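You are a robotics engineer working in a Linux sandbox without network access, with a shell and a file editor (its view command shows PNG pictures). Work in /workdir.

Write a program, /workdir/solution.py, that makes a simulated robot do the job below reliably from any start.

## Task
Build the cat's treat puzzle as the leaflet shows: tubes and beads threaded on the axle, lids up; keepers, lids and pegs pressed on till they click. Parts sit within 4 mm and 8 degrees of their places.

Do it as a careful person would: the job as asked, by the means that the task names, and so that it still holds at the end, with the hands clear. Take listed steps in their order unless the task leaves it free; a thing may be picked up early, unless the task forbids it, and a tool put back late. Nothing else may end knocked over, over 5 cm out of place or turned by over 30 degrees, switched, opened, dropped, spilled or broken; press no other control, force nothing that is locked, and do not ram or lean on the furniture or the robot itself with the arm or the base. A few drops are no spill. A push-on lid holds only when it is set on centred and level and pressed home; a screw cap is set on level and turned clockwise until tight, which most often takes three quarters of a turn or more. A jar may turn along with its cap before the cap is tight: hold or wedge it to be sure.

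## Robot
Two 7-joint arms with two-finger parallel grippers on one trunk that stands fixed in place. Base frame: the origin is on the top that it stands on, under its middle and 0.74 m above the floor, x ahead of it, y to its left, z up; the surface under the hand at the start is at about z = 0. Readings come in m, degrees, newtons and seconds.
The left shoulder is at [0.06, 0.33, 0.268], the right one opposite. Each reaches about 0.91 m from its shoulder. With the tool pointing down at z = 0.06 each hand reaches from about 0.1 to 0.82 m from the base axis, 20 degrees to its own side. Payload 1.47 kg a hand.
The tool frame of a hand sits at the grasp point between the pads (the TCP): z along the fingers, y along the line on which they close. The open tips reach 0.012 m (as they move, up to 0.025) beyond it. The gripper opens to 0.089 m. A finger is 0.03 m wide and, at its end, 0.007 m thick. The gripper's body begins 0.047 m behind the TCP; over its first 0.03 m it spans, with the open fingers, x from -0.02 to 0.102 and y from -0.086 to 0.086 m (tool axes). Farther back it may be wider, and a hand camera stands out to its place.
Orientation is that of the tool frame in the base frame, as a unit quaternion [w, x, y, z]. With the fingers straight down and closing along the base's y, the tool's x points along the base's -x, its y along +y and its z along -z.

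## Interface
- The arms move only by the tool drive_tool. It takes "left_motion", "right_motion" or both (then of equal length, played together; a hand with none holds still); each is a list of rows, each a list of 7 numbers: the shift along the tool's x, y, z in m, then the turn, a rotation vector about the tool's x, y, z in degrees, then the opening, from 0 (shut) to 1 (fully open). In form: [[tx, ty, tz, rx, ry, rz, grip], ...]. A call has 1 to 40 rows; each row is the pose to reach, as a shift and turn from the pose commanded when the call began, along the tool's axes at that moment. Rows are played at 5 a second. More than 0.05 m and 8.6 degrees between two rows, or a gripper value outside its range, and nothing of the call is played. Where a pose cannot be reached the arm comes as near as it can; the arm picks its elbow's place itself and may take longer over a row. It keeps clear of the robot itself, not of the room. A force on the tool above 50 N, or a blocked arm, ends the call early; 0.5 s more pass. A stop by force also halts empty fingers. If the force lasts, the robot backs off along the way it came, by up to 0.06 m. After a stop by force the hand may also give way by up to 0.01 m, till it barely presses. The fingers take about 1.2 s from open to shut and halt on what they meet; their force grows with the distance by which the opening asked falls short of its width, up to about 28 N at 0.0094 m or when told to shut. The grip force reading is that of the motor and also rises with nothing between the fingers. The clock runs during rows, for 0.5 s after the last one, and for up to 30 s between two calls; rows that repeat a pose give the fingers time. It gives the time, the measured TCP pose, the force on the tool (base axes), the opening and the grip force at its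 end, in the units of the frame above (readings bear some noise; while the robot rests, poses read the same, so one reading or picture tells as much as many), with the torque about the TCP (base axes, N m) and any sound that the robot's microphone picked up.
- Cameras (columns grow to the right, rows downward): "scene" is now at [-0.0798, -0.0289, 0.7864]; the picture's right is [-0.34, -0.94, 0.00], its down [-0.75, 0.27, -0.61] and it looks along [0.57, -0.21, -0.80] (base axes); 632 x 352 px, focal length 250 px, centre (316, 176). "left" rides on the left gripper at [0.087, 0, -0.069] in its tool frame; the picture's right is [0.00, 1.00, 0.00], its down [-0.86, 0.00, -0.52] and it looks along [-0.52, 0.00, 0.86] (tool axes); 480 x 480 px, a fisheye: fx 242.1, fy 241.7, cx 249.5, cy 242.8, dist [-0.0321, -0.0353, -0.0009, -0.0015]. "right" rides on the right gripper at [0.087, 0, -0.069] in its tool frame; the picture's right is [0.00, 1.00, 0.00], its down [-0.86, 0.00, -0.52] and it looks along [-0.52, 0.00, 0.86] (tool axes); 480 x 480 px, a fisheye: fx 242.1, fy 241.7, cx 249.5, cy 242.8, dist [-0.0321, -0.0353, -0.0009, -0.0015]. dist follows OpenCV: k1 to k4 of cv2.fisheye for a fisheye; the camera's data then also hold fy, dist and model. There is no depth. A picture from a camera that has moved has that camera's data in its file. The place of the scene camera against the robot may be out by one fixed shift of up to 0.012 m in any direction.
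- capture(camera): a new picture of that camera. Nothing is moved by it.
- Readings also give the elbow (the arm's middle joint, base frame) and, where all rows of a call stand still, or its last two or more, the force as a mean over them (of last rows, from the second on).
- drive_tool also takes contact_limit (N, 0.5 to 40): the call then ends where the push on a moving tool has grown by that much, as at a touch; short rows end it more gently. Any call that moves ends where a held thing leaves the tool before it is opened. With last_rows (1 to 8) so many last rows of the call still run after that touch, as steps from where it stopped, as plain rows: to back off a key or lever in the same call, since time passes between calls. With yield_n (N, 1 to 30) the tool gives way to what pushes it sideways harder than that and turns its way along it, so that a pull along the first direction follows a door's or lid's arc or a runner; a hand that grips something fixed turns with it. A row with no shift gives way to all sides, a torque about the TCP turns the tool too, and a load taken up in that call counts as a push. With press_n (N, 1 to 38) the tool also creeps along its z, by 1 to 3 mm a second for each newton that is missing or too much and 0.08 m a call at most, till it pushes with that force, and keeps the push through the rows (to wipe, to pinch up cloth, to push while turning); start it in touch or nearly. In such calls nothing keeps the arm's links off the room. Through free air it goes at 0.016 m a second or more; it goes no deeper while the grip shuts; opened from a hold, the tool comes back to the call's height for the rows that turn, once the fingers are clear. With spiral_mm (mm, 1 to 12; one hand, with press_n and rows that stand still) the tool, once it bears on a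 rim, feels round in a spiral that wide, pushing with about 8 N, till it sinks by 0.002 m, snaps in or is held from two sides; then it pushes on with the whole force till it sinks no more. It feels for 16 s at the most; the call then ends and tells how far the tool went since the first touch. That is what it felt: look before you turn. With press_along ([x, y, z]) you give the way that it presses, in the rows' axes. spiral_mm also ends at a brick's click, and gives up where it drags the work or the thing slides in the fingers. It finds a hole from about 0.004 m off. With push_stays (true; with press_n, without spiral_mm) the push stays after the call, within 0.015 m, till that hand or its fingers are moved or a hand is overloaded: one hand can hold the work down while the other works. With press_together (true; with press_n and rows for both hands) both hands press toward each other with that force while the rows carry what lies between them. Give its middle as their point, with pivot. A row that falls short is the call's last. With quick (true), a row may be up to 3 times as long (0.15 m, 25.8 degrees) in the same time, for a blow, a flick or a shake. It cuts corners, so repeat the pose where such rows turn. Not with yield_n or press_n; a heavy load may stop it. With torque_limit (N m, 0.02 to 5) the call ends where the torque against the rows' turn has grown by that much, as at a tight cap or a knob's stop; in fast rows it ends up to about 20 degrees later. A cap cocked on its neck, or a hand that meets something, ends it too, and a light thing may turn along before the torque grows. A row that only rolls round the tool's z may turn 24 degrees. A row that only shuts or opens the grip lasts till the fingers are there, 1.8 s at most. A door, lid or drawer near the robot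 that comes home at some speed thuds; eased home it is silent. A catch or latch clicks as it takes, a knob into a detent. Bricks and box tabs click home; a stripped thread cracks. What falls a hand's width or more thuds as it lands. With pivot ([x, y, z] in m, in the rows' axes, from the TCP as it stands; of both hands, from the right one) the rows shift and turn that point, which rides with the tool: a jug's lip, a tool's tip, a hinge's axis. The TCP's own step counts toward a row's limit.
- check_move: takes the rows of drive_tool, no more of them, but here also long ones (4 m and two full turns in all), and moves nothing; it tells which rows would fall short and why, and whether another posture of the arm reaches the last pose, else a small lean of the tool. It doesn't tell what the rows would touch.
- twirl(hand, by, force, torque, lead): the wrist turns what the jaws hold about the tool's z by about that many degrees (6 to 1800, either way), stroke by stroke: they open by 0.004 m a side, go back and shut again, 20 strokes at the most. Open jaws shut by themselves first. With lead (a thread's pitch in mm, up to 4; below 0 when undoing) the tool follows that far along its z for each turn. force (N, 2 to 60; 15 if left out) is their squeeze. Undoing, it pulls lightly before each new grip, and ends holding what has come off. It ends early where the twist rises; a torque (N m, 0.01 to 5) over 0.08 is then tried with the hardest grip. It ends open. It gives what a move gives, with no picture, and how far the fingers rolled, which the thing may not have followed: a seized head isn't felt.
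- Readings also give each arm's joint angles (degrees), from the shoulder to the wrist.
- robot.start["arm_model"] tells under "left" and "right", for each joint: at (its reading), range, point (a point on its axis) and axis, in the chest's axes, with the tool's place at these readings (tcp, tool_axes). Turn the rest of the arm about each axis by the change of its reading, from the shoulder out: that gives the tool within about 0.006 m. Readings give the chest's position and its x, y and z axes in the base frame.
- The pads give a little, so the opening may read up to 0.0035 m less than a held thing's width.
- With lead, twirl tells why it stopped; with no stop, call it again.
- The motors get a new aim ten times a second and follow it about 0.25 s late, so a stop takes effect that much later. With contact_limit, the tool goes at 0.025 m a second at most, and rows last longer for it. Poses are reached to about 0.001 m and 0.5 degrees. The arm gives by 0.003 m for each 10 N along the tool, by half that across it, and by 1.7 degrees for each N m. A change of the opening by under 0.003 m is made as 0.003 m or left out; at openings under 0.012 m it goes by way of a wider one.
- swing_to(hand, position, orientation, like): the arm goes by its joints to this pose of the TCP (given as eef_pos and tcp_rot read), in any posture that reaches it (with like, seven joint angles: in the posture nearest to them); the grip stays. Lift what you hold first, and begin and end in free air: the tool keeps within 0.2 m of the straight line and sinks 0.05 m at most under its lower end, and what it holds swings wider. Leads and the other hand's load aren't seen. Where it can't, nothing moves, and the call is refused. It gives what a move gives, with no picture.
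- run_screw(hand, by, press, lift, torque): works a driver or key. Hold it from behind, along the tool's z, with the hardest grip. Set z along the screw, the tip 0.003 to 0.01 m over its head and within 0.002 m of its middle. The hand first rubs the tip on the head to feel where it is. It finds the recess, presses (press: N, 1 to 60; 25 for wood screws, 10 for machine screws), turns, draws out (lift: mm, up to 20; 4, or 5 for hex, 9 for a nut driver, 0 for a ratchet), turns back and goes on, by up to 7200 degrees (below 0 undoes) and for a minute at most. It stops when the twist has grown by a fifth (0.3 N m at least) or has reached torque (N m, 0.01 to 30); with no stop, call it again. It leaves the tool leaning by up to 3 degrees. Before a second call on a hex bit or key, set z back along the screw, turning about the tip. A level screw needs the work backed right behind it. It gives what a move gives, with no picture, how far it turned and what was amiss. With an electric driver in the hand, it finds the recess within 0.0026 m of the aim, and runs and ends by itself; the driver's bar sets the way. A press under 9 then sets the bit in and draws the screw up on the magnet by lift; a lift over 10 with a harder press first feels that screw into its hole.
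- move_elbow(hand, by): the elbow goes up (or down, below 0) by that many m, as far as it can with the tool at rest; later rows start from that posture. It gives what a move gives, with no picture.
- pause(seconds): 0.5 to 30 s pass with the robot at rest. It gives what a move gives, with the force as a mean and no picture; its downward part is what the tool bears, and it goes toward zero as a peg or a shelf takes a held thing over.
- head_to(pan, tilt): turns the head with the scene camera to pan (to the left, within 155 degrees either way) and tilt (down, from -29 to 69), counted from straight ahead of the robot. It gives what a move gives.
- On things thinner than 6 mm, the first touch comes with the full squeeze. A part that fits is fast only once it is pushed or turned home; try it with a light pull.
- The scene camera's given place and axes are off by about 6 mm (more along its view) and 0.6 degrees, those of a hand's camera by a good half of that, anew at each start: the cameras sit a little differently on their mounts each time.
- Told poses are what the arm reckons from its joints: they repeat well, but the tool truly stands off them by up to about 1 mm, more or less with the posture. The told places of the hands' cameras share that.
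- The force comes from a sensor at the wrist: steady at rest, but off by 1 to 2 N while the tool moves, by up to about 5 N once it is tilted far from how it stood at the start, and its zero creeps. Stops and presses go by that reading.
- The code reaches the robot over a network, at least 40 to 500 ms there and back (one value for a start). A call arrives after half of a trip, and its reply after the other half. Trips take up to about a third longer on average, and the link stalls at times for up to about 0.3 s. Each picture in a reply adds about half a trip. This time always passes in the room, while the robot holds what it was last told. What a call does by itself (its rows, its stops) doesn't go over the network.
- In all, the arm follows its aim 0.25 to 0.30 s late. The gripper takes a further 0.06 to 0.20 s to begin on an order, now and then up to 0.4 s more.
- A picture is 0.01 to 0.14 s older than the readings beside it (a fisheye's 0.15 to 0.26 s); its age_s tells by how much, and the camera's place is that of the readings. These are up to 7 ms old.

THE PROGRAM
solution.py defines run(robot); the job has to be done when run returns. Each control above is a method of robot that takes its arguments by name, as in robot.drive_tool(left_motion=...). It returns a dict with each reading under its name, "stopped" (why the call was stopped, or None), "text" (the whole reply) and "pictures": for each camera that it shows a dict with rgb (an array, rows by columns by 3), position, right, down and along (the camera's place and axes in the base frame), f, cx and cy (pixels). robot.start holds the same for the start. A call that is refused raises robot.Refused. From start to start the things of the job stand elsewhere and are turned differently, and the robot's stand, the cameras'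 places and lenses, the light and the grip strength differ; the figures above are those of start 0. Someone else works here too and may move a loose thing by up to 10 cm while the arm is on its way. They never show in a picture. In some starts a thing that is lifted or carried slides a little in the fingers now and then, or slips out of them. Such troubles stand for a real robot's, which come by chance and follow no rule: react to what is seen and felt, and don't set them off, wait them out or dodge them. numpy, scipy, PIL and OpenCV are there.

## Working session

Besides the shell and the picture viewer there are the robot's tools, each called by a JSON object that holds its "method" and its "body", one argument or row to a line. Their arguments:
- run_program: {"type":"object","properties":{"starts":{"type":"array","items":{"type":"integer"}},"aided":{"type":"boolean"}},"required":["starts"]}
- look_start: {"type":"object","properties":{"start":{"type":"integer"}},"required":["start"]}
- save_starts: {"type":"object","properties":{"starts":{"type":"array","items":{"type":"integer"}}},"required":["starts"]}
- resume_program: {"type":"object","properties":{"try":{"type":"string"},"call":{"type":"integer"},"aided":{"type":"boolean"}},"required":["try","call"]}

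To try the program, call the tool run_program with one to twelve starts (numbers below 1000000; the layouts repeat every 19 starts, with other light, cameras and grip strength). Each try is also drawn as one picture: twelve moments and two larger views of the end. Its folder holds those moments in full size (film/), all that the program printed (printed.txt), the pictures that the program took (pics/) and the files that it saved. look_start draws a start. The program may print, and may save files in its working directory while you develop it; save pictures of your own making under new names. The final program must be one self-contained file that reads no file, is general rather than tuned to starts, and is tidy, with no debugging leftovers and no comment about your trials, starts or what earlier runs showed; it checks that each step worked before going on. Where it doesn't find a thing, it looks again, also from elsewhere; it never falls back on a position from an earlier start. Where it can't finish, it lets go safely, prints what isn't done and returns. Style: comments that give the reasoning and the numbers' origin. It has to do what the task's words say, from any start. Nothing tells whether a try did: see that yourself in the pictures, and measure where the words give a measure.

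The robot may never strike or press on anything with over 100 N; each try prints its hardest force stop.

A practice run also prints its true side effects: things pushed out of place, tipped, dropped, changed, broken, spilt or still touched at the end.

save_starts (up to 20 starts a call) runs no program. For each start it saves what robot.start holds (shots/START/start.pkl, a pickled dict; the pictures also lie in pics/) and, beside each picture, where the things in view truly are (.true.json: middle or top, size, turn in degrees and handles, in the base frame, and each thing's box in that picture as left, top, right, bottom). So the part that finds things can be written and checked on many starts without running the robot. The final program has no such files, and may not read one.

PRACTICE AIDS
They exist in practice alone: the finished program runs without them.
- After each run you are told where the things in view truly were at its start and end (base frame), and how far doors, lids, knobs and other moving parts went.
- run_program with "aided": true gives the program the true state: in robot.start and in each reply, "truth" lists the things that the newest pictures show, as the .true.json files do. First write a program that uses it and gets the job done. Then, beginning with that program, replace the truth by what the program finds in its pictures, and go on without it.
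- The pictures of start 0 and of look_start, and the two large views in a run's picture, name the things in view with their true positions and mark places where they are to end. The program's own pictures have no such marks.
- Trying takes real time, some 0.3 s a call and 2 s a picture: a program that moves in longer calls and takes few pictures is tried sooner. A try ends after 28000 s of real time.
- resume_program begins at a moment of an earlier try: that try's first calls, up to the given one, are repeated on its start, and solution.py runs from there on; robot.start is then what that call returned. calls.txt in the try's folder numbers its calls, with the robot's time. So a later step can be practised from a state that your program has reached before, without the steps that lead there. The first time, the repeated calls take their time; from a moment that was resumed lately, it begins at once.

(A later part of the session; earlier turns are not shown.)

{"method": "run_program", "body": {
  "starts": [1,2,3],
  "aided": true
}}

```text
start 1: the program ran to its end; ended at 397 s after 276 calls; force stops 1, the hardest at 50 N; side effects: cz axle is still touched; picture: runs/009_start1/film.png
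truly, at the start (base frame, m): cat puzzle base middle [0.516, -0.246, 0.021], turned 105.0 degrees; upright middle [0.445, -0.635, 0.072], turned 90.0 degrees; upright middle [0.525, -0.635, 0.072], turned -90.0 degrees; axle middle [0.575, 0.022, 0.023], turned -3.0 degrees; orange treat tube middle [0.579, 0.102, 0.052], turned 87.0 degrees; green treat tube middle [0.479, 0.107, 0.052], turned 87.0 degrees; purple treat tube middle [0.679, 0.098, 0.052], turned 87.0 degrees; spacer bead middle [0.635, -0.645, 0.018], turned 90.0 degrees; spacer bead middle [0.635, -0.585, 0.018], turned 90.0 degrees; paw cup middle [0.635, -0.495, 0.025], turned 90.0 degrees; axle keeper middle [0.445, -0.565, 0.016], turned 90.0 degrees; axle keeper middle [0.525, -0.565, 0.016], turned 90.0 degrees; tube lid middle [0.683, 0.187, 0.015], turned 87.0 degrees; tube lid middle [0.583, 0.192, 0.015], turned 87.0 degrees; tube lid middle [0.483, 0.197, 0.015], turned 87.0 degrees; maze peg middle [0.435, -0.51, 0.03], turned 90.0 degrees
truly, at the end (base frame, m): cat puzzle base middle [0.514, -0.246, 0.021], turned 104.0 degrees; upright middle [0.494, -0.37, 0.079], turned 104.0 degrees; upright middle [0.437, -0.147, 0.079], turned -76.0 degrees; axle middle [0.32, 0.283, 0.064], turned -90.0 degrees; orange treat tube middle [0.579, 0.102, 0.052], turned 87.0 degrees; green treat tube middle [0.321, 0.119, 0.044], turned 90.0 degrees; purple treat tube middle [0.679, 0.098, 0.052], turned 87.0 degrees; spacer bead middle [0.635, -0.645, 0.018], turned 90.0 degrees; spacer bead middle [0.635, -0.585, 0.018], turned 90.0 degrees; paw cup middle [0.539, -0.137, 0.032], turned 105.0 degrees; axle keeper middle [0.437, -0.147, 0.144], turned 104.0 degrees; axle keeper middle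 [0.494, -0.37, 0.144], turned 104.0 degrees; tube lid middle [0.683, 0.187, 0.015], turned 87.0 degrees; tube lid middle [0.583, 0.192, 0.015], turned 87.0 degrees; tube lid middle [0.483, 0.197, 0.015], turned 87.0 degrees; maze peg middle [0.543, -0.214, 0.037], turned 105.0 degrees
8 r lifted cup t=375.6
      truth paw cup [0.635, -0.494, 0.19] yaw 90.0 tilt 0
 over r [ 0.5399 -0.1367  0.0827] err [ 0.6 -0.5  0.1] [ 0.  -0.2 -0. ] F [-0.3 -0.3 -0.1] w 0.0557 J [ 82.  46. -70. 113.  51.  60. -26.] {'time': 379.7, 'stops so far': '1, the hardest at 50 N'} stops so far: 1, the hardest at 50 N
   pic 59 r over cup t=379.7
      truth paw cup [0.54, -0.136, 0.063] yaw 105.0 tilt 0
  base [-0.8711 -0.4182  0.    ] 0.06 0.69
  cup settle0 r [ 0.5375 -0.1364  0.06  ] err [-0.8  0.2 -0.6] [-0.   0.1 -0. ] F [-0.4 -0.3 -0.4] w 0.0557 J [ 81.  48. -67. 114.  54.  58. -27.] {'time': 381.3, 'stops so far': '1, the hardest at 50 N'} stops so far: 1, the hardest at 50 N
  cup settle1 r [ 0.5388 -0.1361  0.0611] err [0.5 0.5 0.5] [-0.   0.1 -0. ] F [-0.5 -0.2 -0.2] w 0.0557 J [ 81.  48. -67. 113.  54.  58. -27.] {'time': 382.4, 'stops so far': '1, the hardest at 50 N'} stops so far: 1, the hardest at 50 N
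  cup settle2 r [ 0.5383 -0.1369  0.06  ] err [ 0.  -0.3 -0.6] [-0.   0.1 -0. ] F [-0.5  0.  -0.2] w 0.0557 J [ 81.  48. -67. 114.  54.  58. -27.] {'time': 383.6, 'stops so far': '1, the hardest at 50 N'} stops so far: 1, the hardest at 50 N
 touch r [ 0.5394 -0.1373  0.0516] err [ 1.1 -0.7  0. ] [-0.1  0.1 -0. ] F [-0.6 -0.4  0.5] w 0.0557 J [ 80.  48. -66. 114.  54.  57. -28.] {'stopped': 'stopped in row 2 (right hand): the force on the tool changed by as much as was asked; the ', 'time': 385.1, 'stops so far': '1, the hardest at 50 N', 'stopped in row 2 (right hand)': 'the force on the tool changed by as much as was asked; the commanded pose now lies on the '} stops so far: 1, the hardest at 50 N
   step0 r [ 0.5399 -0.137   0.0516]  F [-1.3 -0.2  4. ] w 0.0557 J [ 80.  48. -66. 113.  54.  57. -28.] {'time': 386.5, 'stops so far': '1, the hardest at 50 N'} stops so far: 1, the hardest at 50 N
   step1 r [ 0.5402 -0.1369  0.0518]  F [-1.9 -0.8  7. ] w 0.0557 J [ 80.  48. -66. 113.  54.  57. -28.] {'time': 387.9, 'stops so far': '1, the hardest at 50 N'} stops so far: 1, the hardest at 50 N
   step2 r [ 0.5405 -0.1368  0.0518]  F [-3.5  0.3 11.2] w 0.0557 J [ 80.  48. -66. 113.  54.  57. -28.] {'time': 389.2, 'stops so far': '1, the hardest at 50 N'} stops so far: 1, the hardest at 50 N
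   pic 60 r seated cup t=389.2
      truth paw cup [0.54, -0.137, 0.032] yaw 105.0 tilt 0
   pic 61 r set cup t=394.1
   pic 62 l station axle t=165.4
end l [0.3193 0.3996 0.0806]  F [-0.1  0.3 -0.7] w 0.0095 J [ 16. -29. -37. 167. -27.  40. -86.] {'time': 165.4}

start 2: the program ran to its end; ended at 370 s after 260 calls; force stops 0; side effects: cz axle is still touched; picture: runs/009_start2/film.png
truly, at the start (base frame, m): cat puzzle base middle [0.5, -0.199, 0.021], turned 105.0 degrees; upright middle [0.45, -0.628, 0.072], turned 96.0 degrees; upright middle [0.529, -0.62, 0.072], turned -84.0 degrees; axle middle [0.564, 0.044, 0.023], turned 9.0 degrees; orange treat tube middle [0.552, 0.124, 0.052], turned 99.0 degrees; green treat tube middle [0.453, 0.109, 0.052], turned 99.0 degrees; purple treat tube middle [0.651, 0.139, 0.052], turned 99.0 degrees; spacer bead middle [0.64, -0.619, 0.018], turned 96.0 degrees; spacer bead middle [0.634, -0.559, 0.018], turned 96.0 degrees; paw cup middle [0.624, -0.47, 0.025], turned 96.0 degrees; axle keeper middle [0.442, -0.559, 0.016], turned 96.0 degrees; axle keeper middle [0.522, -0.551, 0.016], turned 96.0 degrees; tube lid middle [0.637, 0.228, 0.015], turned 99.0 degrees; tube lid middle [0.538, 0.213, 0.015], turned 99.0 degrees; tube lid middle [0.44, 0.198, 0.015], turned 99.0 degrees; maze peg middle [0.427, -0.505, 0.03], turned 96.0 degrees
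truly, at the end (base frame, m): cat puzzle base middle [0.5, -0.199, 0.021], turned 104.0 degrees; upright middle [0.48, -0.323, 0.079], turned 104.0 degrees; upright middle [0.423, -0.1, 0.079], turned -76.0 degrees; axle middle [0.32, 0.283, 0.065], turned -90.0 degrees; orange treat tube middle [0.552, 0.124, 0.052], turned 99.0 degrees; green treat tube middle [0.321, 0.119, 0.044], turned 89.0 degrees; purple treat tube middle [0.651, 0.139, 0.052], turned 99.0 degrees; spacer bead middle [0.64, -0.619, 0.018], turned 96.0 degrees; spacer bead middle [0.634, -0.559, 0.018], turned 96.0 degrees; paw cup middle [0.524, -0.09, 0.032], turned 111.0 degrees; axle keeper middle [0.423, -0.1, 0.144], turned 104.0 degrees; axle keeper middle [0.48, -0.323, 0.144], turned 105.0 degrees; tube lid middle [0.637, 0.228, 0.015], turned 99.0 degrees; tube lid middle [0.538, 0.213, 0.015], turned 99.0 degrees; tube lid middle [0.439, 0.197, 0.015], turned 99.0 degrees; maze peg middle [0.5, -0.414, 0.014], turned -33.0 degrees
0.414, 0.014] yaw -33.0 tilt 113
   pic 55 r lost t=338.5
      truth axle [0.32, 0.283, 0.065] yaw -90.0 tilt 1
   pic 56 r hover cup t=341.5
  hover fit cup [-0.5427  1.1904  0.    ] 0.0 0.99
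 down r [ 0.623  -0.4689  0.0441] err [-0.5 -0.1  0.1] [-0.1  0.2 -0.2] F [ 0.1 -0.1  0. ] w 0.0723 J [ 15.  40. -33. 100.  28.  49. -31.] {'time': 344.9}
 grip r [ 0.6231 -0.469   0.0443] err [-0.4 -0.2  0.3] [-0.1  0.2 -0.2] F [ 0.  -0.1  0.2] w 0.0551 J [ 15.  40. -33. 100.  28.  49. -31.] {'time': 346.6}
 lifted r [ 0.6223 -0.4699  0.2108]  F [ 0.2  0.  -0.3] w 0.0551 J [ 18.  27. -40.  90.  18.  69. -25.] {'time': 349.9}
   pic 57 r lifted cup t=349.9
      truth paw cup [0.624, -0.47, 0.191] yaw 96.0 tilt 0
 over r [ 0.5228 -0.0896  0.0802] err [-0.6 -1.  -2.1] [-0.1 -0.2  0.1] F [ 0.3 -0.1 -0.1] w 0.0551 J [ 51.  23. -25. 116.  13.  44.   4.] {'time': 353.9}
   pic 58 r over cup t=353.9
      truth paw cup [0.524, -0.089, 0.061] yaw 111.0 tilt 0
  base [-0.5102 -0.8128  0.    ] -0.08 0.75
  cup settle0 r [ 0.5226 -0.0889  0.0605] err [-0.4  0.5  0.2] [0.1 0.2 0.1] F [ 0.3 -0.2 -0.1] w 0.0551 J [ 50.  25. -24. 116.  15.  42.   2.] {'time': 355.4}
  cup settle1 r [ 0.5235 -0.089   0.0601] err [ 0.5  0.4 -0.2] [-0.2 -0.4  0.1] F [ 0.2 -0.1 -0.2] w 0.0551 J [ 50.  25. -24. 116.  15.  42.   3.] {'time': 356.5}
  cup settle2 r [ 0.5233 -0.0898  0.0602] err [ 0.3 -0.4 -0.1] [0.1 0.2 0.1] F [ 0.2 -0.1 -0.2] w 0.0551 J [ 50.  25. -24. 116.  15.  42.   2.] {'time': 357.7}
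 touch r [ 0.5229 -0.0894  0.051 ] err [-0.1  0.  -0.3] [-0.   0.1  0.1] F [ 0.3 -0.1  0.6] w 0.0551 J [ 50.  26. -23. 116.  16.  41.   2.] {'stopped': 'stopped in row 2 (right hand): the force on the tool changed by as much as was asked; the ', 'time': 359.1, 'stopped in row 2 (right hand)': 'the force on the tool changed by as much as was asked; the commanded pose now lies on the '}
   step0 r [ 0.5234 -0.0892  0.0511]  F [-0.3 -0.3  3.9] w 0.0551 J [ 50.  26. -23. 116.  16.  41.   2.] {'time': 360.4}
   step1 r [ 0.5235 -0.0891  0.0511]  F [-0.1 -1.   6.4] w 0.0551 J [ 50.  26. -23. 116.  16.  41.   2.] {'time': 361.8}
   step2 r [ 0.5242 -0.0888  0.0511]  F [-2.1 -2.  10.8] w 0.0551 J [ 50.  26. -23. 116.  16.  40.   2.] {'time': 363.1}
   pic 59 r seated cup t=363.1
      truth paw cup [0.526, -0.089, 0.032] yaw 111.0 tilt 0
   pic 60 r set cup t=367.8
   pic 61 l station axle t=165.9
end l [0.3192 0.3998 0.0816]  F [ 0.2  0.2 -0.6] w 0.0096 J [ 18. -30. -39. 167. -29.  41. -84.] {'time': 165.9}

start 3: the program ran to its end; ended at 334 s after 276 calls; force stops 0; side effects: cz axle is still touched; picture: runs/009_start3/film.png
truly, at the start (base frame, m): cat puzzle base middle [0.531, -0.243, 0.021], turned 92.0 degrees; upright middle [0.445, -0.635, 0.072], turned 90.0 degrees; upright middle [0.525, -0.635, 0.072], turned -90.0 degrees; axle middle [0.567, 0.022, 0.023], turned -3.0 degrees; orange treat tube middle [0.57, 0.102, 0.052], turned 87.0 degrees; green treat tube middle [0.47, 0.106, 0.052], turned 87.0 degrees; purple treat tube middle [0.67, 0.098, 0.052], turned 87.0 degrees; spacer bead middle [0.635, -0.645, 0.018], turned 90.0 degrees; spacer bead middle [0.635, -0.585, 0.018], turned 90.0 degrees; paw cup middle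 [0.635, -0.495, 0.025], turned 90.0 degrees; axle keeper middle [0.445, -0.565, 0.016], turned 90.0 degrees; axle keeper middle [0.525, -0.565, 0.016], turned 90.0 degrees; tube lid middle [0.674, 0.187, 0.015], turned 87.0 degrees; tube lid middle [0.574, 0.192, 0.015], turned 87.0 degrees; tube lid middle [0.474, 0.196, 0.015], turned 87.0 degrees; maze peg middle [0.435, -0.51, 0.03], turned 90.0 degrees
truly, at the end (base frame, m): cat puzzle base middle [0.53, -0.243, 0.021], turned 92.0 degrees; upright middle [0.484, -0.359, 0.079], turned 91.0 degrees; upright middle [0.478, -0.13, 0.079], turned -88.0 degrees; axle middle [0.32, 0.284, 0.065], turned -90.0 degrees; orange treat tube middle [0.57, 0.102, 0.052], turned 87.0 degrees; green treat tube middle [0.321, 0.119, 0.044], turned 91.0 degrees; purple treat tube middle [0.67, 0.098, 0.052], turned 87.0 degrees; spacer bead middle [0.636, -0.645, 0.018], turned 90.0 degrees; spacer bead middle [0.636, -0.585, 0.018], turned 90.0 degrees; paw cup middle [0.579, -0.142, 0.032], turned 92.0 degrees; axle keeper middle [0.478, -0.13, 0.144], turned 92.0 degrees; axle keeper middle [0.484, -0.359, 0.144], turned 91.0 degrees; tube lid middle [0.674, 0.187, 0.015], turned 87.0 degrees; tube lid middle [0.574, 0.192, 0.015], turned 87.0 degrees; tube lid middle [0.474, 0.196, 0.015], turned 87.0 degrees; maze peg middle [0.566, -0.219, 0.037], turned 92.0 degrees
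.  48.  -8.] {'time': 304.5}
   pic 56 r pressed peg t=305.5
      truth maze peg [0.566, -0.219, 0.037] yaw 92.0 tilt 1
   pic 57 r hover cup t=309.8
  hover fit cup [0.5176 0.2913 0.    ] 0.0 0.98
 down r [ 0.6365 -0.4942  0.0441] err [-0.   0.5  0.1] [-0.2  0.   0. ] F [0.1 0.1 0. ] w 0.0724 J [ 18.  47. -43.  94.  38.  55. -38.] {'time': 312.6}
 grip r [ 0.6366 -0.4942  0.0445] err [0.1 0.5 0.5] [-0.2  0.   0. ] F [ 0.1 -0.2  0.3] w 0.0556 J [ 18.  47. -43.  94.  38.  54. -38.] {'time': 314.2}
 lifted r [ 0.6361 -0.4941  0.2102]  F [ 0.  -0.1  0. ] w 0.0556 J [ 22.  36. -52.  84.  29.  74. -33.] {'time': 317.1}
   pic 58 r lifted cup t=317.1
      truth paw cup [0.635, -0.494, 0.191] yaw 90.0 tilt 0
 over r [ 0.58   -0.142   0.0824] err [ 0.2 -0.2 -0.1] [ 0.3 -0.1  0. ] F [ 0.  -0.2 -0.1] w 0.0556 J [ 59.  35. -45. 106.  31.  52.  -2.] {'time': 320.6}
   pic 59 r over cup t=320.6
      truth paw cup [0.579, -0.141, 0.063] yaw 92.0 tilt 1
  base [-0.2135 -0.499   0.    ] -0.01 0.69
  cup settle0 r [ 0.5793 -0.1422  0.0611] err [-0.3  0.1  0.6] [-0.1  0.1  0.2] F [ 0.2  0.  -0.1] w 0.0556 J [ 58.  37. -43. 107.  32.  50.  -3.] {'time': 321.7}
  cup settle1 r [ 0.5804 -0.1425  0.0599] err [ 0.8 -0.2 -0.6] [-0.1  0.1  0.2] F [ 0.   0.1 -0.2] w 0.0556 J [ 58.  37. -43. 106.  32.  50.  -3.] {'time': 322.6}
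  cup settle2 r [ 0.5791 -0.1424  0.0609] err [-0.5 -0.1  0.4] [-0.2 -0.3 -0.4] F [ 0.1  0.2 -0.2] w 0.0556 J [ 58.  37. -44. 107.  32.  49.  -3.] {'time': 323.6}
 touch r [ 0.5804 -0.1416  0.0513] err [ 0.8  0.7 -0.2] [ 0.1 -0.1  0. ] F [0.2 0.3 0.8] w 0.0556 J [ 57.  38. -42. 107.  33.  48.  -4.] {'stopped': 'stopped in row 2 (right hand): the force on the tool changed by as much as was asked; the ', 'time': 324.9, 'stopped in row 2 (right hand)': 'the force on the tool changed by as much as was asked; the commanded pose now lies on the '}
   step0 r [ 0.5805 -0.1417  0.0512]  F [-0.2  0.   3.8] w 0.0556 J [ 57.  38. -42. 107.  33.  48.  -4.] {'time': 326.1}
   step1 r [ 0.5808 -0.1415  0.0512]  F [-1.4 -0.5  6.8] w 0.0556 J [ 57.  38. -42. 107.  33.  48.  -4.] {'time': 327.3}
   step2 r [ 0.5813 -0.1414  0.0513]  F [-2.5 -0.2 10.6] w 0.0556 J [ 57.  38. -42. 107.  33.  48.  -4.] {'time': 328.5}
   pic 60 r seated cup t=328.5
      truth paw cup [0.58, -0.141, 0.032] yaw 92.0 tilt 0
   pic 61 r set cup t=332.5
   pic 62 l station axle t=139.5
end l [0.3195 0.3998 0.0825]  F [ 0.   0.4 -0.2] w 0.0096 J [  9. -27. -28. 167. -20.  39. -90.] {'time': 139.5}
```

```bash
ls /workdir/runs
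```

```text
002_start1
003_start0
004_start0
005_start0
006_start0
008_start1
009_start1
009_start2
009_start3
```

```bash
cd /workdir/runs/009_start1; sed -e "s/, 'stops so far[^}]*}.*//; s/'stopped': 'stopped in row/'ST/; s/(right hand): the force on the tool changed by as much[^}]*}/touch}/" printed.txt | cut -c1-200 | sed -n 1,215p
```

```text
ready l [0.4198 0.2201 0.28  ]  F [0.3 0.  0.2] w 0.0888 J [ 15. -20.   1. 128.   1.  72.  17.] {'time': 4.0}
ready r [ 0.4996 -0.3002  0.2796]  F [0.1 0.  0.1] w 0.0888 J [  7.  -7.  -3. 116.  -0.  71.   4.] {'time': 8.0}
   pic 1 r cal t=9.7
   pic 2 r cal t=14.1
   pic 3 r cal t=16.9
   pic 4 r cal t=21.6
   pic 5 r cal t=25.2
CAL right [ 1.5214 -0.8986 -3.6585  0.8902  0.4901 -0.0983] [ 0.5161 -0.2459 -0.0003] 104.87882344993855 0.9672528805336568
   pic 6 r right mat t=30.0
pegs 5
ups [(array([ 0.5135, -0.635 ,  0.008 ]), np.float64(165.0)), (array([ 0.536 , -0.6305,  0.008 ]), np.float64(45.00000000000001)), (array([ 0.4655, -0.6305,  0.008 ]), np.float64(119.99999999999999))]
   pic 7 r top upright t=32.4
   pic 8 r hover upright t=34.4
  hover fit upright [ 0.3641 -0.4535  0.    ] 0.3 0.85
 down r [ 0.5254 -0.6359  0.1286] err [ 0.  -0.4  0.6] [ 0.  0. -0.] F [ 0.  -0.2  0.1] w 0.0395 J [ 100.  -36. -124.  103.  -34.   60.  -11.] {'time': 38.0}
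 grip r [ 0.5254 -0.6359  0.1285] err [ 0.  -0.4  0.5] [ 0.  0. -0.] F [-0.1 -0.3  0. ] w 0.016 J [ 100.  -36. -124.  103.  -34.   60.  -11.] {'time': 39.7}
 lifted r [ 0.5247 -0.6349  0.2809]  F [-0.2  0.  -1. ] w 0.016 J [  98.  -27. -118.   88.  -24.   80.  -18.] {'time': 43.0}
   pic 9 r lifted upright t=43.0
      truth upright [0.524, -0.635, 0.224] yaw -90.0 tilt 0
 over r [ 0.4378 -0.1486  0.1854] err [-0.4 -1.5 -1.1] [-0.1  0.1 -0.2] F [-0.5 -0.1 -0.7] w 0.016 J [ 118.   44. -104.  128.   45.   72.  -24.] {'time': 47.5}
   pic 10 r over upright t=47.5
      truth upright [0.437, -0.148, 0.129] yaw -76.0 tilt 0
  base [ 0.4119 -0.0649  0.    ] 0.07 0.94
  upright settle0 r [ 0.438  -0.1472  0.1647] err [-0.5  0.1  0.2] [ 0.3 -0.4  0.2] F [-0.1 -0.3 -0.8] w 0.016 J [ 117.   43. -101.  130.   47.   68.  -25.] {'time': 49.1}
  upright settle1 r [ 0.4393 -0.1467  0.1646] err [0.8 0.6 0.1] [-0.1  0.2  0.2] F [ 0.  -0.3 -0.3] w 0.016 J [ 116.   43. -100.  130.   46.   68.  -24.] {'time': 50.2}
  upright settle2 r [ 0.4378 -0.1474  0.1642] err [-0.7 -0.1 -0.3] [-0.1  0.2  0.2] F [ 0.  -0.2 -0.5] w 0.016 J [ 116.   43. -101.  130.   46.   68.  -24.] {'time': 51.4}
 touch r [ 0.4388 -0.1474  0.1353] err [ 0.3 -0.1 -0.2] [ 0.  -0.1 -0.3] F [-0.5  0.   0.3] w 0.016 J [114.  43. -96. 132.  49.  64. -25.] {'ST 2 touch}
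   step0 r [ 0.439  -0.1473  0.1353]  F [-1.5 -0.4  4.6] w 0.016 J [114.  43. -96. 132.  49.  64. -25.] {'time': 55.2}
   step1 r [ 0.4392 -0.1473  0.1353]  F [-4.1 -0.4  9.9] w 0.016 J [114.  43. -96. 132.  49.  64. -25.] {'time': 56.6}
   step2 r [ 0.4396 -0.1473  0.1353]  F [-6.3 -1.  14.5] w 0.016 J [113.  43. -96. 132.  49.  64. -25.] {'time': 58.0}
   step3 r [ 0.4395 -0.1472  0.1353]  F [-6.7 -1.5 18.5] w 0.016 J [114.  43. -96. 132.  49.  64. -25.] {'time': 59.4}
   pic 11 r seated upright t=59.4
      truth upright [0.439, -0.147, 0.079] yaw -76.0 tilt 0
   pic 12 r set upright t=64.0
   pic 13 r top upright t=69.2
   pic 14 r hover upright t=71.2
  hover fit upright [ 0.4896 -0.0574  0.    ] 0.2 0.89
 down r [ 0.445  -0.635   0.1285] err [-0.5  0.1  0.5] [-0.1  0.3  0.2] F [-0.3 -0.2  0.1] w 0.0403 J [  94.  -17. -129.  120.  -18.   51.  -26.] {'time': 74.7}
 grip r [ 0.445  -0.6351  0.1286] err [-0.5 -0.   0.6] [-0.1  0.3  0.2] F [-0.2 -0.2  0.1] w 0.016 J [  94.  -17. -129.  120.  -18.   51.  -26.] {'time': 76.5}
 lifted r [ 0.4457 -0.6356  0.2808]  F [ 0.1 -0.1 -0.7] w 0.016 J [  86.   -5. -122.  105.   -4.   73.  -35.] {'time': 79.8}
   pic 15 r lifted upright t=79.8
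      truth upright [0.446, -0.635, 0.224] yaw 90.0 tilt 0
 over r [ 0.4972 -0.3701  0.186 ] err [-0.3  0.3 -0.6] [ 0.  -0.1  0.1] F [-0.2  0.  -0.8] w 0.016 J [  99.   11. -107.  127.   13.   56.  -30.] {'time': 83.2}
   pic 16 r over upright t=83.2
      truth upright [0.497, -0.37, 0.13] yaw 105.0 tilt 0
  base [-0.2123  0.4163  0.    ] -0.1 0.91
  upright settle0 r [ 0.4969 -0.3706  0.1644] err [-0.2 -0.7 -0.2] [-0.1 -0.1  0.2] F [-0.2 -0.4 -0.6] w 0.016 J [  95.    7. -102.  130.    9.   52.  -27.] {'time': 84.9}
  upright settle1 r [ 0.4971 -0.3694  0.1652] err [0.  0.5 0.6] [-0.1 -0.1 -0.3] F [-0.2 -0.2 -0.9] w 0.016 J [  95.    8. -102.  129.    9.   52.  -27.] {'time': 86.0}
  upright settle2 r [ 0.4967 -0.3705  0.164 ] err [-0.4 -0.6 -0.6] [0.1 0.4 0.2] F [-0.1 -0.4 -0.4] w 0.016 J [  94.    6. -100.  129.    8.   53.  -26.] {'time': 87.3}
 touch r [ 0.4975 -0.3696  0.1353] err [ 0.4  0.3 -0.3] [0.1 0.4 0.1] F [-0.4  0.   0.6] w 0.016 J [  98.   -8. -102.  131.  -10.   48.  -12.] {'ST 2 touch}
   step0 r [ 0.498  -0.3695  0.1353]  F [-1.1  0.1  4.7] w 0.016 J [  99.   -8. -103.  131.  -11.   48.  -12.] {'time': 91.0}
   step1 r [ 0.498  -0.3694  0.1353]  F [-3.7 -0.5 10.3] w 0.016 J [  99.   -8. -103.  131.  -11.   48.  -12.] {'time': 92.4}
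   step2 r [ 0.4983 -0.3695  0.1353]  F [-6.5 -0.7 16.1] w 0.016 J [  99.   -8. -103.  131.  -11.   48.  -12.] {'time': 93.8}
   step3 r [ 0.4986 -0.3695  0.1354]  F [-8.5 -0.3 21.2] w 0.016 J [ 100.   -9. -104.  130.  -12.   49.  -11.] {'time': 95.2}
   pic 17 r seated upright t=95.2
      truth upright [0.498, -0.369, 0.079] yaw 105.0 tilt 0
   pic 18 r set upright t=100.1
   pic 19 l cal t=106.8
   pic 20 l cal t=111.2
   pic 21 l cal t=113.7
   pic 22 l cal t=119.1
   pic 23 l cal t=121.8
CAL left [ 0.3579  2.9065  2.6216 -1.0781 -2.0546 -3.4246] [ 0.5162 -0.2445  0.0006] 104.9886328289661 0.8727662616154396
   pic 24 l left mat t=126.7
   pic 25 l hover green t=130.8
  hover fit green [0.1045 0.7838 0.    ] 5.6 0.98
 down l [0.4797 0.1075 0.0806] err [ 0.6 -0.3  0.6] [ 0.1  0.1 -0.1] F [0.1 0.  0.2] w 0.0619 J [ 18.  14.  10. 126.  -4.  40. 118.] {'time': 134.3}
 grip l [0.4797 0.1075 0.0808] err [ 0.6 -0.3  0.8] [ 0.   0.  -0.1] F [-0.2  0.1  0.6] w 0.04 J [ 18.  14.  10. 126.  -4.  40. 118.] {'time': 136.0}
 lifted l [0.4789 0.108  0.2104]  F [-0.1  0.1 -0.3] w 0.04 J [ 18.   2.  10. 118.  -0.  60. 116.] {'time': 139.2}
   pic 26 l lifted green t=139.2
      truth green treat tube [0.479, 0.108, 0.182] yaw 88.0 tilt 0
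 over l [0.3198 0.1207 0.0812]  F [ 0.1  0.1 -0.9] w 0.04 J [ 21. -11.  19. 156.   6.  35. 124.] {'time': 141.9}
   pic 27 l over green t=141.9
      truth green treat tube [0.32, 0.12, 0.053] yaw 90.0 tilt 0
 touch l [0.3205 0.1197 0.0726] err [ 0.5 -0.3  0.6] [-0.1  0.1 -0.2] F [-0.4  0.3  0.6] w 0.04 J [ 21.  -9.  19. 156.   6.  33. 125.] {'ST 2 (left hand): the force on the tool changed by as much as w
   pic 28 l set green t=147.1
      truth green treat tube [0.321, 0.119, 0.044] yaw 90.0 tilt 0
   pic 29 l hover axle t=151.3
 grip l [0.4586 0.0285 0.0359]  F [0.2 0.2 0. ] w 0.0095 J [ 26.  23.  11. 122.  -8.  36.  40.] {'time': 156.3}
   pic 30 l lifted axle t=160.5
      truth axle [0.576, 0.021, 0.187] yaw -3.0 tilt 0
 station l [0.3193 0.3996 0.0806]  F [-0.1  0.3 -0.7] w 0.0095 J [ 16. -29. -37. 167. -27.  40. -86.] {'time': 165.4}
   pic 31 l station axle t=165.4
      truth axle [0.32, 0.283, 0.068] yaw -90.0 tilt 0
   pic 32 r hover keeper t=171.2
  hover fit keeper [0.0888 0.1803 0.    ] -0.1 1.0
 down r [ 0.4453 -0.565   0.0309] err [ 0.2 -0.2  0.4] [-0.3  0.2  0.2] F [-0.1  0.1  0.3] w 0.0585 J [ 101.  -25. -133.  131.  -33.   36.  -98.] {'time': 174.7}
 grip r [ 0.4457 -0.5655  0.0319] err [ 0.6 -0.7  1.4] [-0.3  0.   0.2] F [-1.1  0.4  3.2] w 0.0468 J [ 100.  -25. -133.  131.  -33.   36.  -98.] {'time': 176.5}
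 lifted r [ 0.4445 -0.5648  0.2109]  F [ 0.   0.  -0.2] w 0.0468 J [  84.    6. -117.  123.    6.   60. -126.] {'time': 180.0}
   pic 33 r lifted keeper t=180.0
      truth axle keeper [0.445, -0.565, 0.195] yaw 90.0 tilt 0
 over r [ 0.4372 -0.1467  0.1917] err [-1.4  0.7 -0.2] [-0.2 -0.   0.2] F [-0.3  0.1 -0.2] w 0.0468 J [ 120.   39. -105.  128.   40.   69. -111.] {'time': 183.8}
   pic 34 r over keeper t=183.8
      truth axle keeper [0.437, -0.147, 0.176] yaw 105.0 tilt 0
  base [-0.3002 -0.7301  0.    ] -0.04 0.77
  keeper settle0 r [ 0.4384 -0.1486  0.17  ] err [ 0.1 -0.5  0.1] [0.1 0.1 0. ] F [-0.1  0.  -0.5] w 0.0468 J [ 118.   38. -102.  130.   42.   66. -112.] {'time': 185.3}
  keeper settle1 r [ 0.4387 -0.1476  0.1703] err [0.4 0.5 0.4] [0.1 0.1 0. ] F [ 0.   0.  -0.3] w 0.0468 J [ 118.   38. -102.  130.   42.   66. -112.] {'time': 186.4}
  keeper settle2 r [ 0.4382 -0.1487  0.1692] err [-0.1 -0.6 -0.7] [0.1 0.1 0. ] F [-0.2 -0.1 -0.1] w 0.0468 J [ 118.   38. -102.  130.   42.   66. -112.] {'time': 187.6}
 touch r [ 0.4386 -0.1491  0.1611] err [ 0.3 -1.   4.7] [-0.1 -0.2  0. ] F [-0.4 -0.1  0.6] w 0.0468 J [ 118.   38. -100.  131.   42.   64. -112.] {'ST 2 touch}
   step0 r [ 0.439  -0.1488  0.161 ]  F [-0.9  0.1  4.1] w 0.0468 J [ 118.   38. -100.  131.   42.   64. -112.] {'time': 190.4}
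   step1 r [ 0.4392 -0.1483  0.1607]  F [-1.4 -0.1  8.1] w 0.0468 J [ 118.   38. -100.  131.   42.   64. -112.] {'time': 191.8}
   step2 r [ 0.44   -0.149   0.1608]  F [-3.4 -0.8 13.2] w 0.0468 J [ 117.   38. -100.  131.   42.   64. -112.] {'time': 193.2}
   pic 35 r seated keeper t=193.2
      truth axle keeper [0.44, -0.149, 0.145] yaw 105.0 tilt 0
      truth maze peg [0.455, -0.458, 0.03] yaw 90.0 tilt 0
   pic 36 r set keeper t=197.6
 finger r [ 0.4391 -0.1473  0.1768] err [0.9 0.1 5.5] [0.2 0.  0.1] F [-0.3  0.   0.7] w 0.0 J [ 119.   38. -102.  129.   41.   66. -111.] {'ST 1 touch}
   step0 r [ 0.439  -0.1478  0.1767]  F [-0.1  0.1  5.5] w 0.0 J [ 119.   38. -103.  130.   41.   66. -111.] {'time': 204.0}
   step1 r [ 0.4394 -0.1476  0.1766]  F [-0.8 -0.1 11.5] w 0.0 J [ 119.   38. -103.  130.   41.   66. -111.] {'time': 205.4}
   step2 r [ 0.4398 -0.1481  0.1763]  F [-1.5 -0.2 17.4] w 0.0 J [ 119.   38. -103.  130.   41.   66. -111.] {'time': 206.7}
   step3 r [ 0.44   -0.148   0.1762]  F [-3.2 -0.3 23.3] w 0.0 J [ 119.   38. -103.  130.   41.   66. -111.] {'time': 208.1}
   step4 r [ 0.4401 -0.1484  0.176 ]  F [-3.   0.  29.1] w 0.0 J [ 119.   38. -103.  130.   41.   65. -111.] {'time': 209.5}
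   step5 r [ 0.4402 -0.1481  0.1751]  F [-5.4 -0.2 34. ] w 0.0 J [ 119.   37. -103.  130.   41.   65. -111.] {'time': 210.9, 'heard': 'snap'} heard: snap
   step6 r [ 0.4401 -0.148   0.1751]  F [-5.9 -0.8 38. ] w 0.0 J [ 119.   38. -103.  130.   41.   65. -111.] {'time': 212.3}
 eased r [ 0.4381 -0.1476  0.1761] err [-0.1 -0.2  4.8] [0.2 0.  0.1] F [-0.3  0.1 -0.1] w 0.0 J [ 119.   37. -103.  130.   40.   66. -111.] {'time': 213.5}
   pic 37 r pressed keeper t=214.6
      truth maze peg [0.495, -0.51, 0.03] yaw 90.0 tilt 0
   pic 38 r hover keeper t=221.0
  hover fit keeper [0.1316 0.0524 0.    ] -0.1 0.98
 down r [ 0.5251 -0.5654  0.031 ] err [-0.  -0.5  0.5] [0. 0. 0.] F [-0.1 -0.2 -0.1] w 0.058 J [  20.   40.  -50.  114.   42.   47. -145.] {'time': 224.6}
 grip r [ 0.5251 -0.5653  0.0313] err [-0.  -0.4  0.8] [0. 0. 0.] F [-0.4  0.1  0.5] w 0.0468 J [  20.   40.  -50.  114.   42.   47. -145.] {'time': 226.4}
 lifted r [ 0.5243 -0.5657  0.2093]  F [-0.3  0.2  0.1] w 0.0468 J [  33.   24.  -69.  106.   25.   67. -134.] {'time': 229.7}
   pic 39 r lifted keeper t=229.7
      truth axle keeper [0.525, -0.565, 0.193] yaw 90.0 tilt 0
 over r [ 0.4974 -0.3708  0.1915] err [0.1 0.3 0.2] [-0.1 -0.1  0.2] F [-0.3  0.  -0.4] w 0.0468 J [  94.   16. -104.  126.   19.   59. -125.] {'time': 232.2}
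   pic 40 r over keeper t=232.2
      truth axle keeper [0.497, -0.371, 0.176] yaw 105.0 tilt 0
  base [0.45   1.0585 0.    ] 0.02 0.91
  keeper settle0 r [ 0.4974 -0.3702  0.1696] err [-0.4 -0.2  0.3] [-0.1 -0.1  0. ] F [-0.2 -0.1 -0.3] w 0.0468 J [  90.   14.  -98.  128.   17.   55. -123.] {'time': 233.7}
  keeper settle1 r [ 0.4975 -0.3703  0.1699] err [-0.3 -0.3  0.6] [-0.1 -0.1  0. ] F [-0.3  0.2  0. ] w 0.0468 J [  90.   14.  -98.  128.   17.   55. -123.] {'time': 234.9}
  keeper settle2 r [ 0.4982 -0.3695  0.1689] err [ 0.4  0.5 -0.4] [ 0.3 -0.1 -0.4] F [-0.3 -0.2 -0.1] w 0.0468 J [  89.   14.  -97.  128.   17.   54. -123.] {'time': 236.1}
 touch r [ 0.498  -0.3703  0.1607] err [ 0.2 -0.3  4.9] [ 0.3 -0.1  0.2] F [-0.5  0.1  1.3] w 0.0468 J [  87.   12.  -94.  129.   16.   53. -123.] {'ST 2 touch}
   step0 r [ 0.4991 -0.3704  0.1607]  F [-1.1 -0.2  4.9] w 0.0468 J [  86.   12.  -94.  129.   16.   53. -123.] {'time': 239.0}
   step1 r [ 0.4993 -0.371   0.1607]  F [-2.7 -0.2  9.9] w 0.0468 J [  86.   12.  -93.  129.   16.   53. -123.] {'time': 240.4}
   step2 r [ 0.4996 -0.3715  0.1606]  F [-3.5 -0.2 13.9] w 0.0468 J [  86.   12.  -93.  129.   16.   53. -123.] {'time': 241.8}
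   pic 41 r seated keeper t=241.8
      truth axle keeper [0.5, -0.371, 0.145] yaw 105.0 tilt 0
   pic 42 r set keeper t=246.1
      truth axle keeper [0.498, -0.369, 0.145] yaw 105.0 tilt 0
 finger r [ 0.4983 -0.3696  0.1767] err [0.6 0.1 5.4] [-0.1 -0.1  0.2] F [-0.1  0.3  1.4] w 0.0 J [  92.   14. -100.  128.   17.   56. -123.] {'ST 1 touch}
   step0 r [ 0.4986 -0.3699  0.1765]  F [-0.7  0.5  6.6] w 0.0 J [  91.   14.  -99.  128.   17.   56. -123.] {'time': 252.6}
   step1 r [ 0.4989 -0.3705  0.1764]  F [-1.3  0.5 12.9] w 0.0 J [  91.   14.  -99.  128.   17.   56. -123.] {'time': 254.0}
   step2 r [ 0.4995 -0.3707  0.1764]  F [-3.   0.  19.1] w 0.0 J [  90.   14.  -99.  128.   16.   56. -122.] {'time': 255.4}
   step3 r [ 0.4993 -0.3708  0.1751]  F [-3.5  0.2 23.5] w 0.0 J [  91.   14.  -99.  128.   16.   55. -123.] {'time': 256.7, 'heard': 'snap'} heard: snap
   step4 r [ 0.4998 -0.3711  0.1751]  F [-5.3  0.1 30.6] w 0.0 J [  90.   13.  -99.  128.   16.   55. -123.] {'time': 258.1}
   step5 r [ 0.5003 -0.3721  0.1751]  F [-7.   0.6 37.4] w 0.0 J [  90.   13.  -98.  128.   16.   55. -123.] {'time': 259.6}
 eased r [ 0.4973 -0.3699  0.1763] err [-0.4 -0.2  5. ] [ 0.2  0.1 -0.2] F [-0.4 -0.1  0. ] w 0.0 J [  92.   14. -100.  128.   17.   56. -123.] {'time': 260.8}
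   pic 43 r pressed keeper t=262.0
   pic 44 l station axle t=165.4
   pic 45 r hover peg t=268.3
  hover fit peg [0.1039 0.0879 0.    ] 0.0 0.98
 down r [ 0.4956 -0.5104  0.0423] err [-0.2 -0.5  0.3] [-0.5  0.  -0.2] F [-0.6  0.1  0.2] w 0.0361 J [ 41.  41. -66. 124.  52.  49. -58.] {'time': 271.9}
 grip r [ 0.4956 -0.5103  0.0424] err [-0.2 -0.4  0.4] [-0.5  0.  -0.2] F [-0.5  0.   0.4] w 0.0207 J [ 41.  41. -66. 124.  52.  49. -58.] {'time': 273.6}
 lifted r [ 0.4946 -0.5091  0.2097]  F [-0.4 -0.2 -0.1] w 0.0207 J [ 59.  32. -94. 117.  35.  69. -49.] {'time': 276.9}
   pic 46 r lifted peg t=276.9
 over r [ 0.6132 -0.3444  0.0835] err [ 0.4 -0.5 -0.9] [ 0.1 -0.1 -0.1] F [-0.6  0.3  0.3] w 0.0207 J [ 51.  48. -65. 104.  50.  62. -47.] {'time': 280.3}
   pic 47 r over peg t=280.3
  base [-1.2462  0.1     0.    ] -0.25 0.77
  peg settle0 r [ 0.6109 -0.3449  0.0626] err [-0.2 -0.7  0.2] [-0.4  0.1 -0.1] F [-0.6  0.1  0.1] w 0.0207 J [ 50.  49. -63. 105.  51.  60. -48.] {'time': 281.8}
  peg settle1 r [ 0.6113 -0.3441  0.0625] err [0.2 0.1 0.1] [ 0.1 -0.1 -0.1] F [-0.1  0.   0.3] w 0.0207 J [ 50.  49. -62. 105.  51.  59. -48.] {'time': 283.0}
 touch r [ 0.6121 -0.3439  0.0572] err [1.  0.3 7.8] [ 0.  -0.2  0.2] F [-0.1 -0.1  0.4] w 0.0207 J [ 50.  49. -62. 105.  51.  59. -48.] {'ST 1 touch}
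   step0 r [ 0.6119 -0.3439  0.0572]  F [ 0.8 -0.8  3.5] w 0.0207 J [ 50.  49. -62. 105.  52.  58. -49.] {'time': 285.9}
   step1 r [ 0.6126 -0.3437  0.0563]  F [-0.7 -0.2  5.7] w 0.0207 J [ 50.  49. -61. 105.  52.  58. -49.] {'time': 287.3}
   step2 r [ 0.6128 -0.3441  0.0555]  F [-1.2  0.8  7.6] w 0.0207 J [ 50.  49. -61. 105.  52.  58. -49.] {'time': 288.7}
   step3 r [ 0.613  -0.3442  0.0551]  F [-0.7  1.1  9.9] w 0.0207 J [ 50.  49. -61. 105.  52.  58. -49.] {'time': 290.1}
   step4 r [ 0.6132 -0.3444  0.0541]  F [-2.   0.5 12. ] w 0.0207 J [ 49.  49. -61. 105.  52.  58. -49.] {'time': 291.5}
   step5 r [ 0.6132 -0.3445  0.0536]  F [-2.9  1.9 14.7] w 0.0207 J [ 49.  49. -61. 105.  52.  58. -49.] {'time': 292.8}
   pic 48 r seated peg t=292.8
   pic 49 r set peg t=297.9
      truth upright [0.494, -0.37, 0.079] yaw 104.0 tilt 0
      truth axle keeper [0.438, -0.147, 0.144] yaw 104.0 tilt 0
      truth axle keeper [0.494, -0.37, 0.144] yaw 104.0 tilt 0
 finger r [ 0.6105 -0.3444  0.0886] err [-0.7 -0.2  5.3] [0.3 0.3 0.3] F [-0.6  0.2  0.6] w 0.0 J [ 51.  46. -64. 104.  48.  62. -47.] {'ST 1 touch}
   step0 r [ 0.611  -0.3449  0.0884]  F [-0.5  0.4  5.1] w 0.0 J [ 51.  46. -64. 105.  48.  61. -47.] {'time': 304.1}
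   step1 r [ 0.6118 -0.3454  0.0883]  F [-0.5 -0.2  9.8] w 0.0 J [ 51.  46. -64. 105.  48.  61. -47.] {'time': 305.5}
   step2 r [ 0.6125 -0.3456  0.0876]  F [-0.9  0.3 13.4] w 0.0 J [ 51.  46. -64. 105.  48.  61. -47.] {'time': 306.9}
   step3 r [ 0.6118 -0.3454  0.087 ]  F [-0.3 -0.1 16.1] w 0.0 J [ 51.  46. -64. 105.  48.  61. -47.] {'time': 308.3}
   step4 r [ 0.6108 -0.3445  0.0833]  F [-0.9  0.4  0.8] w 0.0 J [ 51.  46. -63. 105.  48.  60. -47.] {'ST 3 (right hand): the force on the tool passed its limit at 50 N (the reading', 'time': 309.5, 
 eased r [ 0.6136 -0.3452  0.0982] err [ 2.4 -1.  14.9] [ 0.3 -0.2  0.2] F [-0.4  0.2  0.2] w 0.0 J [ 51.  45. -64. 104.  47.  62. -46.] {'time': 310.6
   pic 50 r pressed peg t=311.8
   pic 51 r hover peg t=316.4
      truth axle [0.32, 0.283, 0.065] yaw -90.0 tilt 1
  hover fit peg [ 0.4169 -0.0546  0.    ] 0.0 1.0
 down r [ 0.4365 -0.5101  0.042 ] err [0.4 0.1 0. ] [ 0.   0.  -0.1] F [-0.3  0.   0.3] w 0.0361 J [ 44.  29. -68. 137.  45.  40. -58.] {'time': 319.9
 grip r [ 0.4365 -0.51    0.0421] err [0.4 0.2 0.1] [ 0.   0.  -0.1] F [-0.4  0.1  0.4] w 0.0207 J [ 45.  29. -68. 137.  45.  40. -58.] {'time': 321.6
 lifted r [ 0.4361 -0.5095  0.2101]  F [-0.2  0.2 -0.3] w 0.0207 J [  77.   29. -111.  128.   30.   66.  -50.] {'time': 324.9
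   pic 52 r lifted peg t=324.9
      truth maze peg [0.435, -0.51, 0.198] yaw 90.0 tilt 0
 over r [ 0.5453 -0.2136  0.083 ] err [ 0.9 -0.8 -1.1] [-0.2 -0.3 -0.1] F [-0.5  0.4 -0.1] w 0.0207 J [ 78.  46. -73. 117.  52.  59. -36.] {'time': 328.6
   pic 53 r over peg t=328.6
      truth maze peg [0.544, -0.214, 0.071] yaw 105.0 tilt 0
      truth maze peg [0.61, -0.345, 0.037] yaw 105.0 tilt 0
  base [-1.1525 -0.6489  0.    ] -0.3 0.76
  peg settle0 r [ 0.5434 -0.2132  0.0621] err [-0.   0.4  0. ] [-0.   0.2 -0.1] F [-0.7 -0.1 -0.2] w 0.0207 J [ 76.  46. -70. 118.  54.  57. -37.] {'time': 330.1
  peg settle1 r [ 0.5434 -0.2132  0.0623] err [-0.   0.4  0.2] [ 0.1  0.2 -0.1] F [-0.6  0.  -0.1] w 0.0207 J [ 76.  46. -70. 118.  54.  57. -37.] {'time': 331.3
  peg settle2 r [ 0.5434 -0.2144  0.0618] err [-0.  -0.8 -0.3] [-0.2 -0.3  0.4] F [-0.3  0.4  0. ] w 0.0207 J [ 77.  46. -70. 118.  54.  57. -38.] {'time': 332.5
 touch r [ 0.544  -0.2137  0.0555] err [ 0.6 -0.1  6.4] [-0.1 -0.5  0.4] F [ 1.8  0.9 -1.3] w 0.0207 J [ 76.  47. -69. 118.  55.  56. -38.] {'ST 1 (right hand): the force on the tool changed by as muc
   step0 r [ 0.544  -0.2136  0.0555]  F [ 1.9 -0.1  1.9] w 0.0207 J [ 76.  47. -69. 118.  55.  56. -38.] {'time': 335.3
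   step1 r [ 0.544  -0.2136  0.0554]  F [ 0.1 -0.3  6.2] w 0.0207 J [ 76.  47. -69. 118.  55.  56. -38.] {'time': 336.8
   step2 r [ 0.5442 -0.2133  0.0548]  F [-1.5  1.3 10.4] w 0.0207 J [ 76.  46. -68. 118.  55.  56. -38.] {'time': 338.1
   pic 54 r seated peg t=338.1
      truth maze peg [0.543, -0.214, 0.043] yaw 105.0 tilt 1
   pic 55 r set peg t=343.2
 finger r [ 0.5431 -0.2139  0.0892] err [ 0.  -0.2  5.9] [ 0.  -0.1 -0.1] F [-0.2  0.1  0.9] w 0.0 J [ 78.  44. -73. 118.  50.  59. -35.] {'ST 1 (right hand): the force on the tool changed by as much 
   step0 r [ 0.5433 -0.2134  0.089 ]  F [0.1 0.  5.2] w 0.0 J [ 78.  44. -73. 118.  50.  59. -35.] {'time': 349.5
   step1 r [ 0.5443 -0.2136  0.0889]  F [-0.7  0.  10.4] w 0.0 J [ 78.  44. -73. 118.  51.  59. -35.] {'time': 350.9
   step2 r [ 0.5441 -0.2133  0.0881]  F [-0.4  0.1 14.2] w 0.0 J [ 78.  43. -73. 118.  51.  58. -35.] {'time': 352.2
   step3 r [ 0.5447 -0.214   0.087 ]  F [-0.6  0.2 18.1] w 0.0 J [ 78.  43. -72. 118.  51.  58. -36.] {'time': 353.5
   step4 r [ 0.5437 -0.214   0.0833]  F [-1.7 -0.1 17.1] w 0.0 J [ 78.  44. -72. 118.  51.  58. -36.] {'time': 355.0, 'heard': 'snap'
   step5 r [ 0.5436 -0.2142  0.0832]  F [-2.4  0.2 22.6] w 0.0 J [ 78.  43. -72. 118.  51.  57. -36.] {'time': 356.4
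   step6 r [ 0.5437 -0.2143  0.0832]  F [-6.   0.6 29.1] w 0.0 J [ 78.  43. -72. 118.  51.  57. -36.] {'time': 357.8
   step7 r [ 0.5436 -0.2143  0.0831]  F [-7.3  0.7 34.9] w 0.0 J [ 78.  43. -72. 118.  51.  57. -36.] {'time': 359.1
 eased r [ 0.5428 -0.213   0.0891] err [-0.3  0.7  5.8] [0.  0.  0.5] F [-0.5 -0.1  0.1] w 0.0 J [ 78.  43. -72. 118.  49.  58. -35.] {'time': 360.3
   pic 56 r pressed peg t=361.5
      truth maze peg [0.543, -0.214, 0.037] yaw 105.0 tilt 0
```

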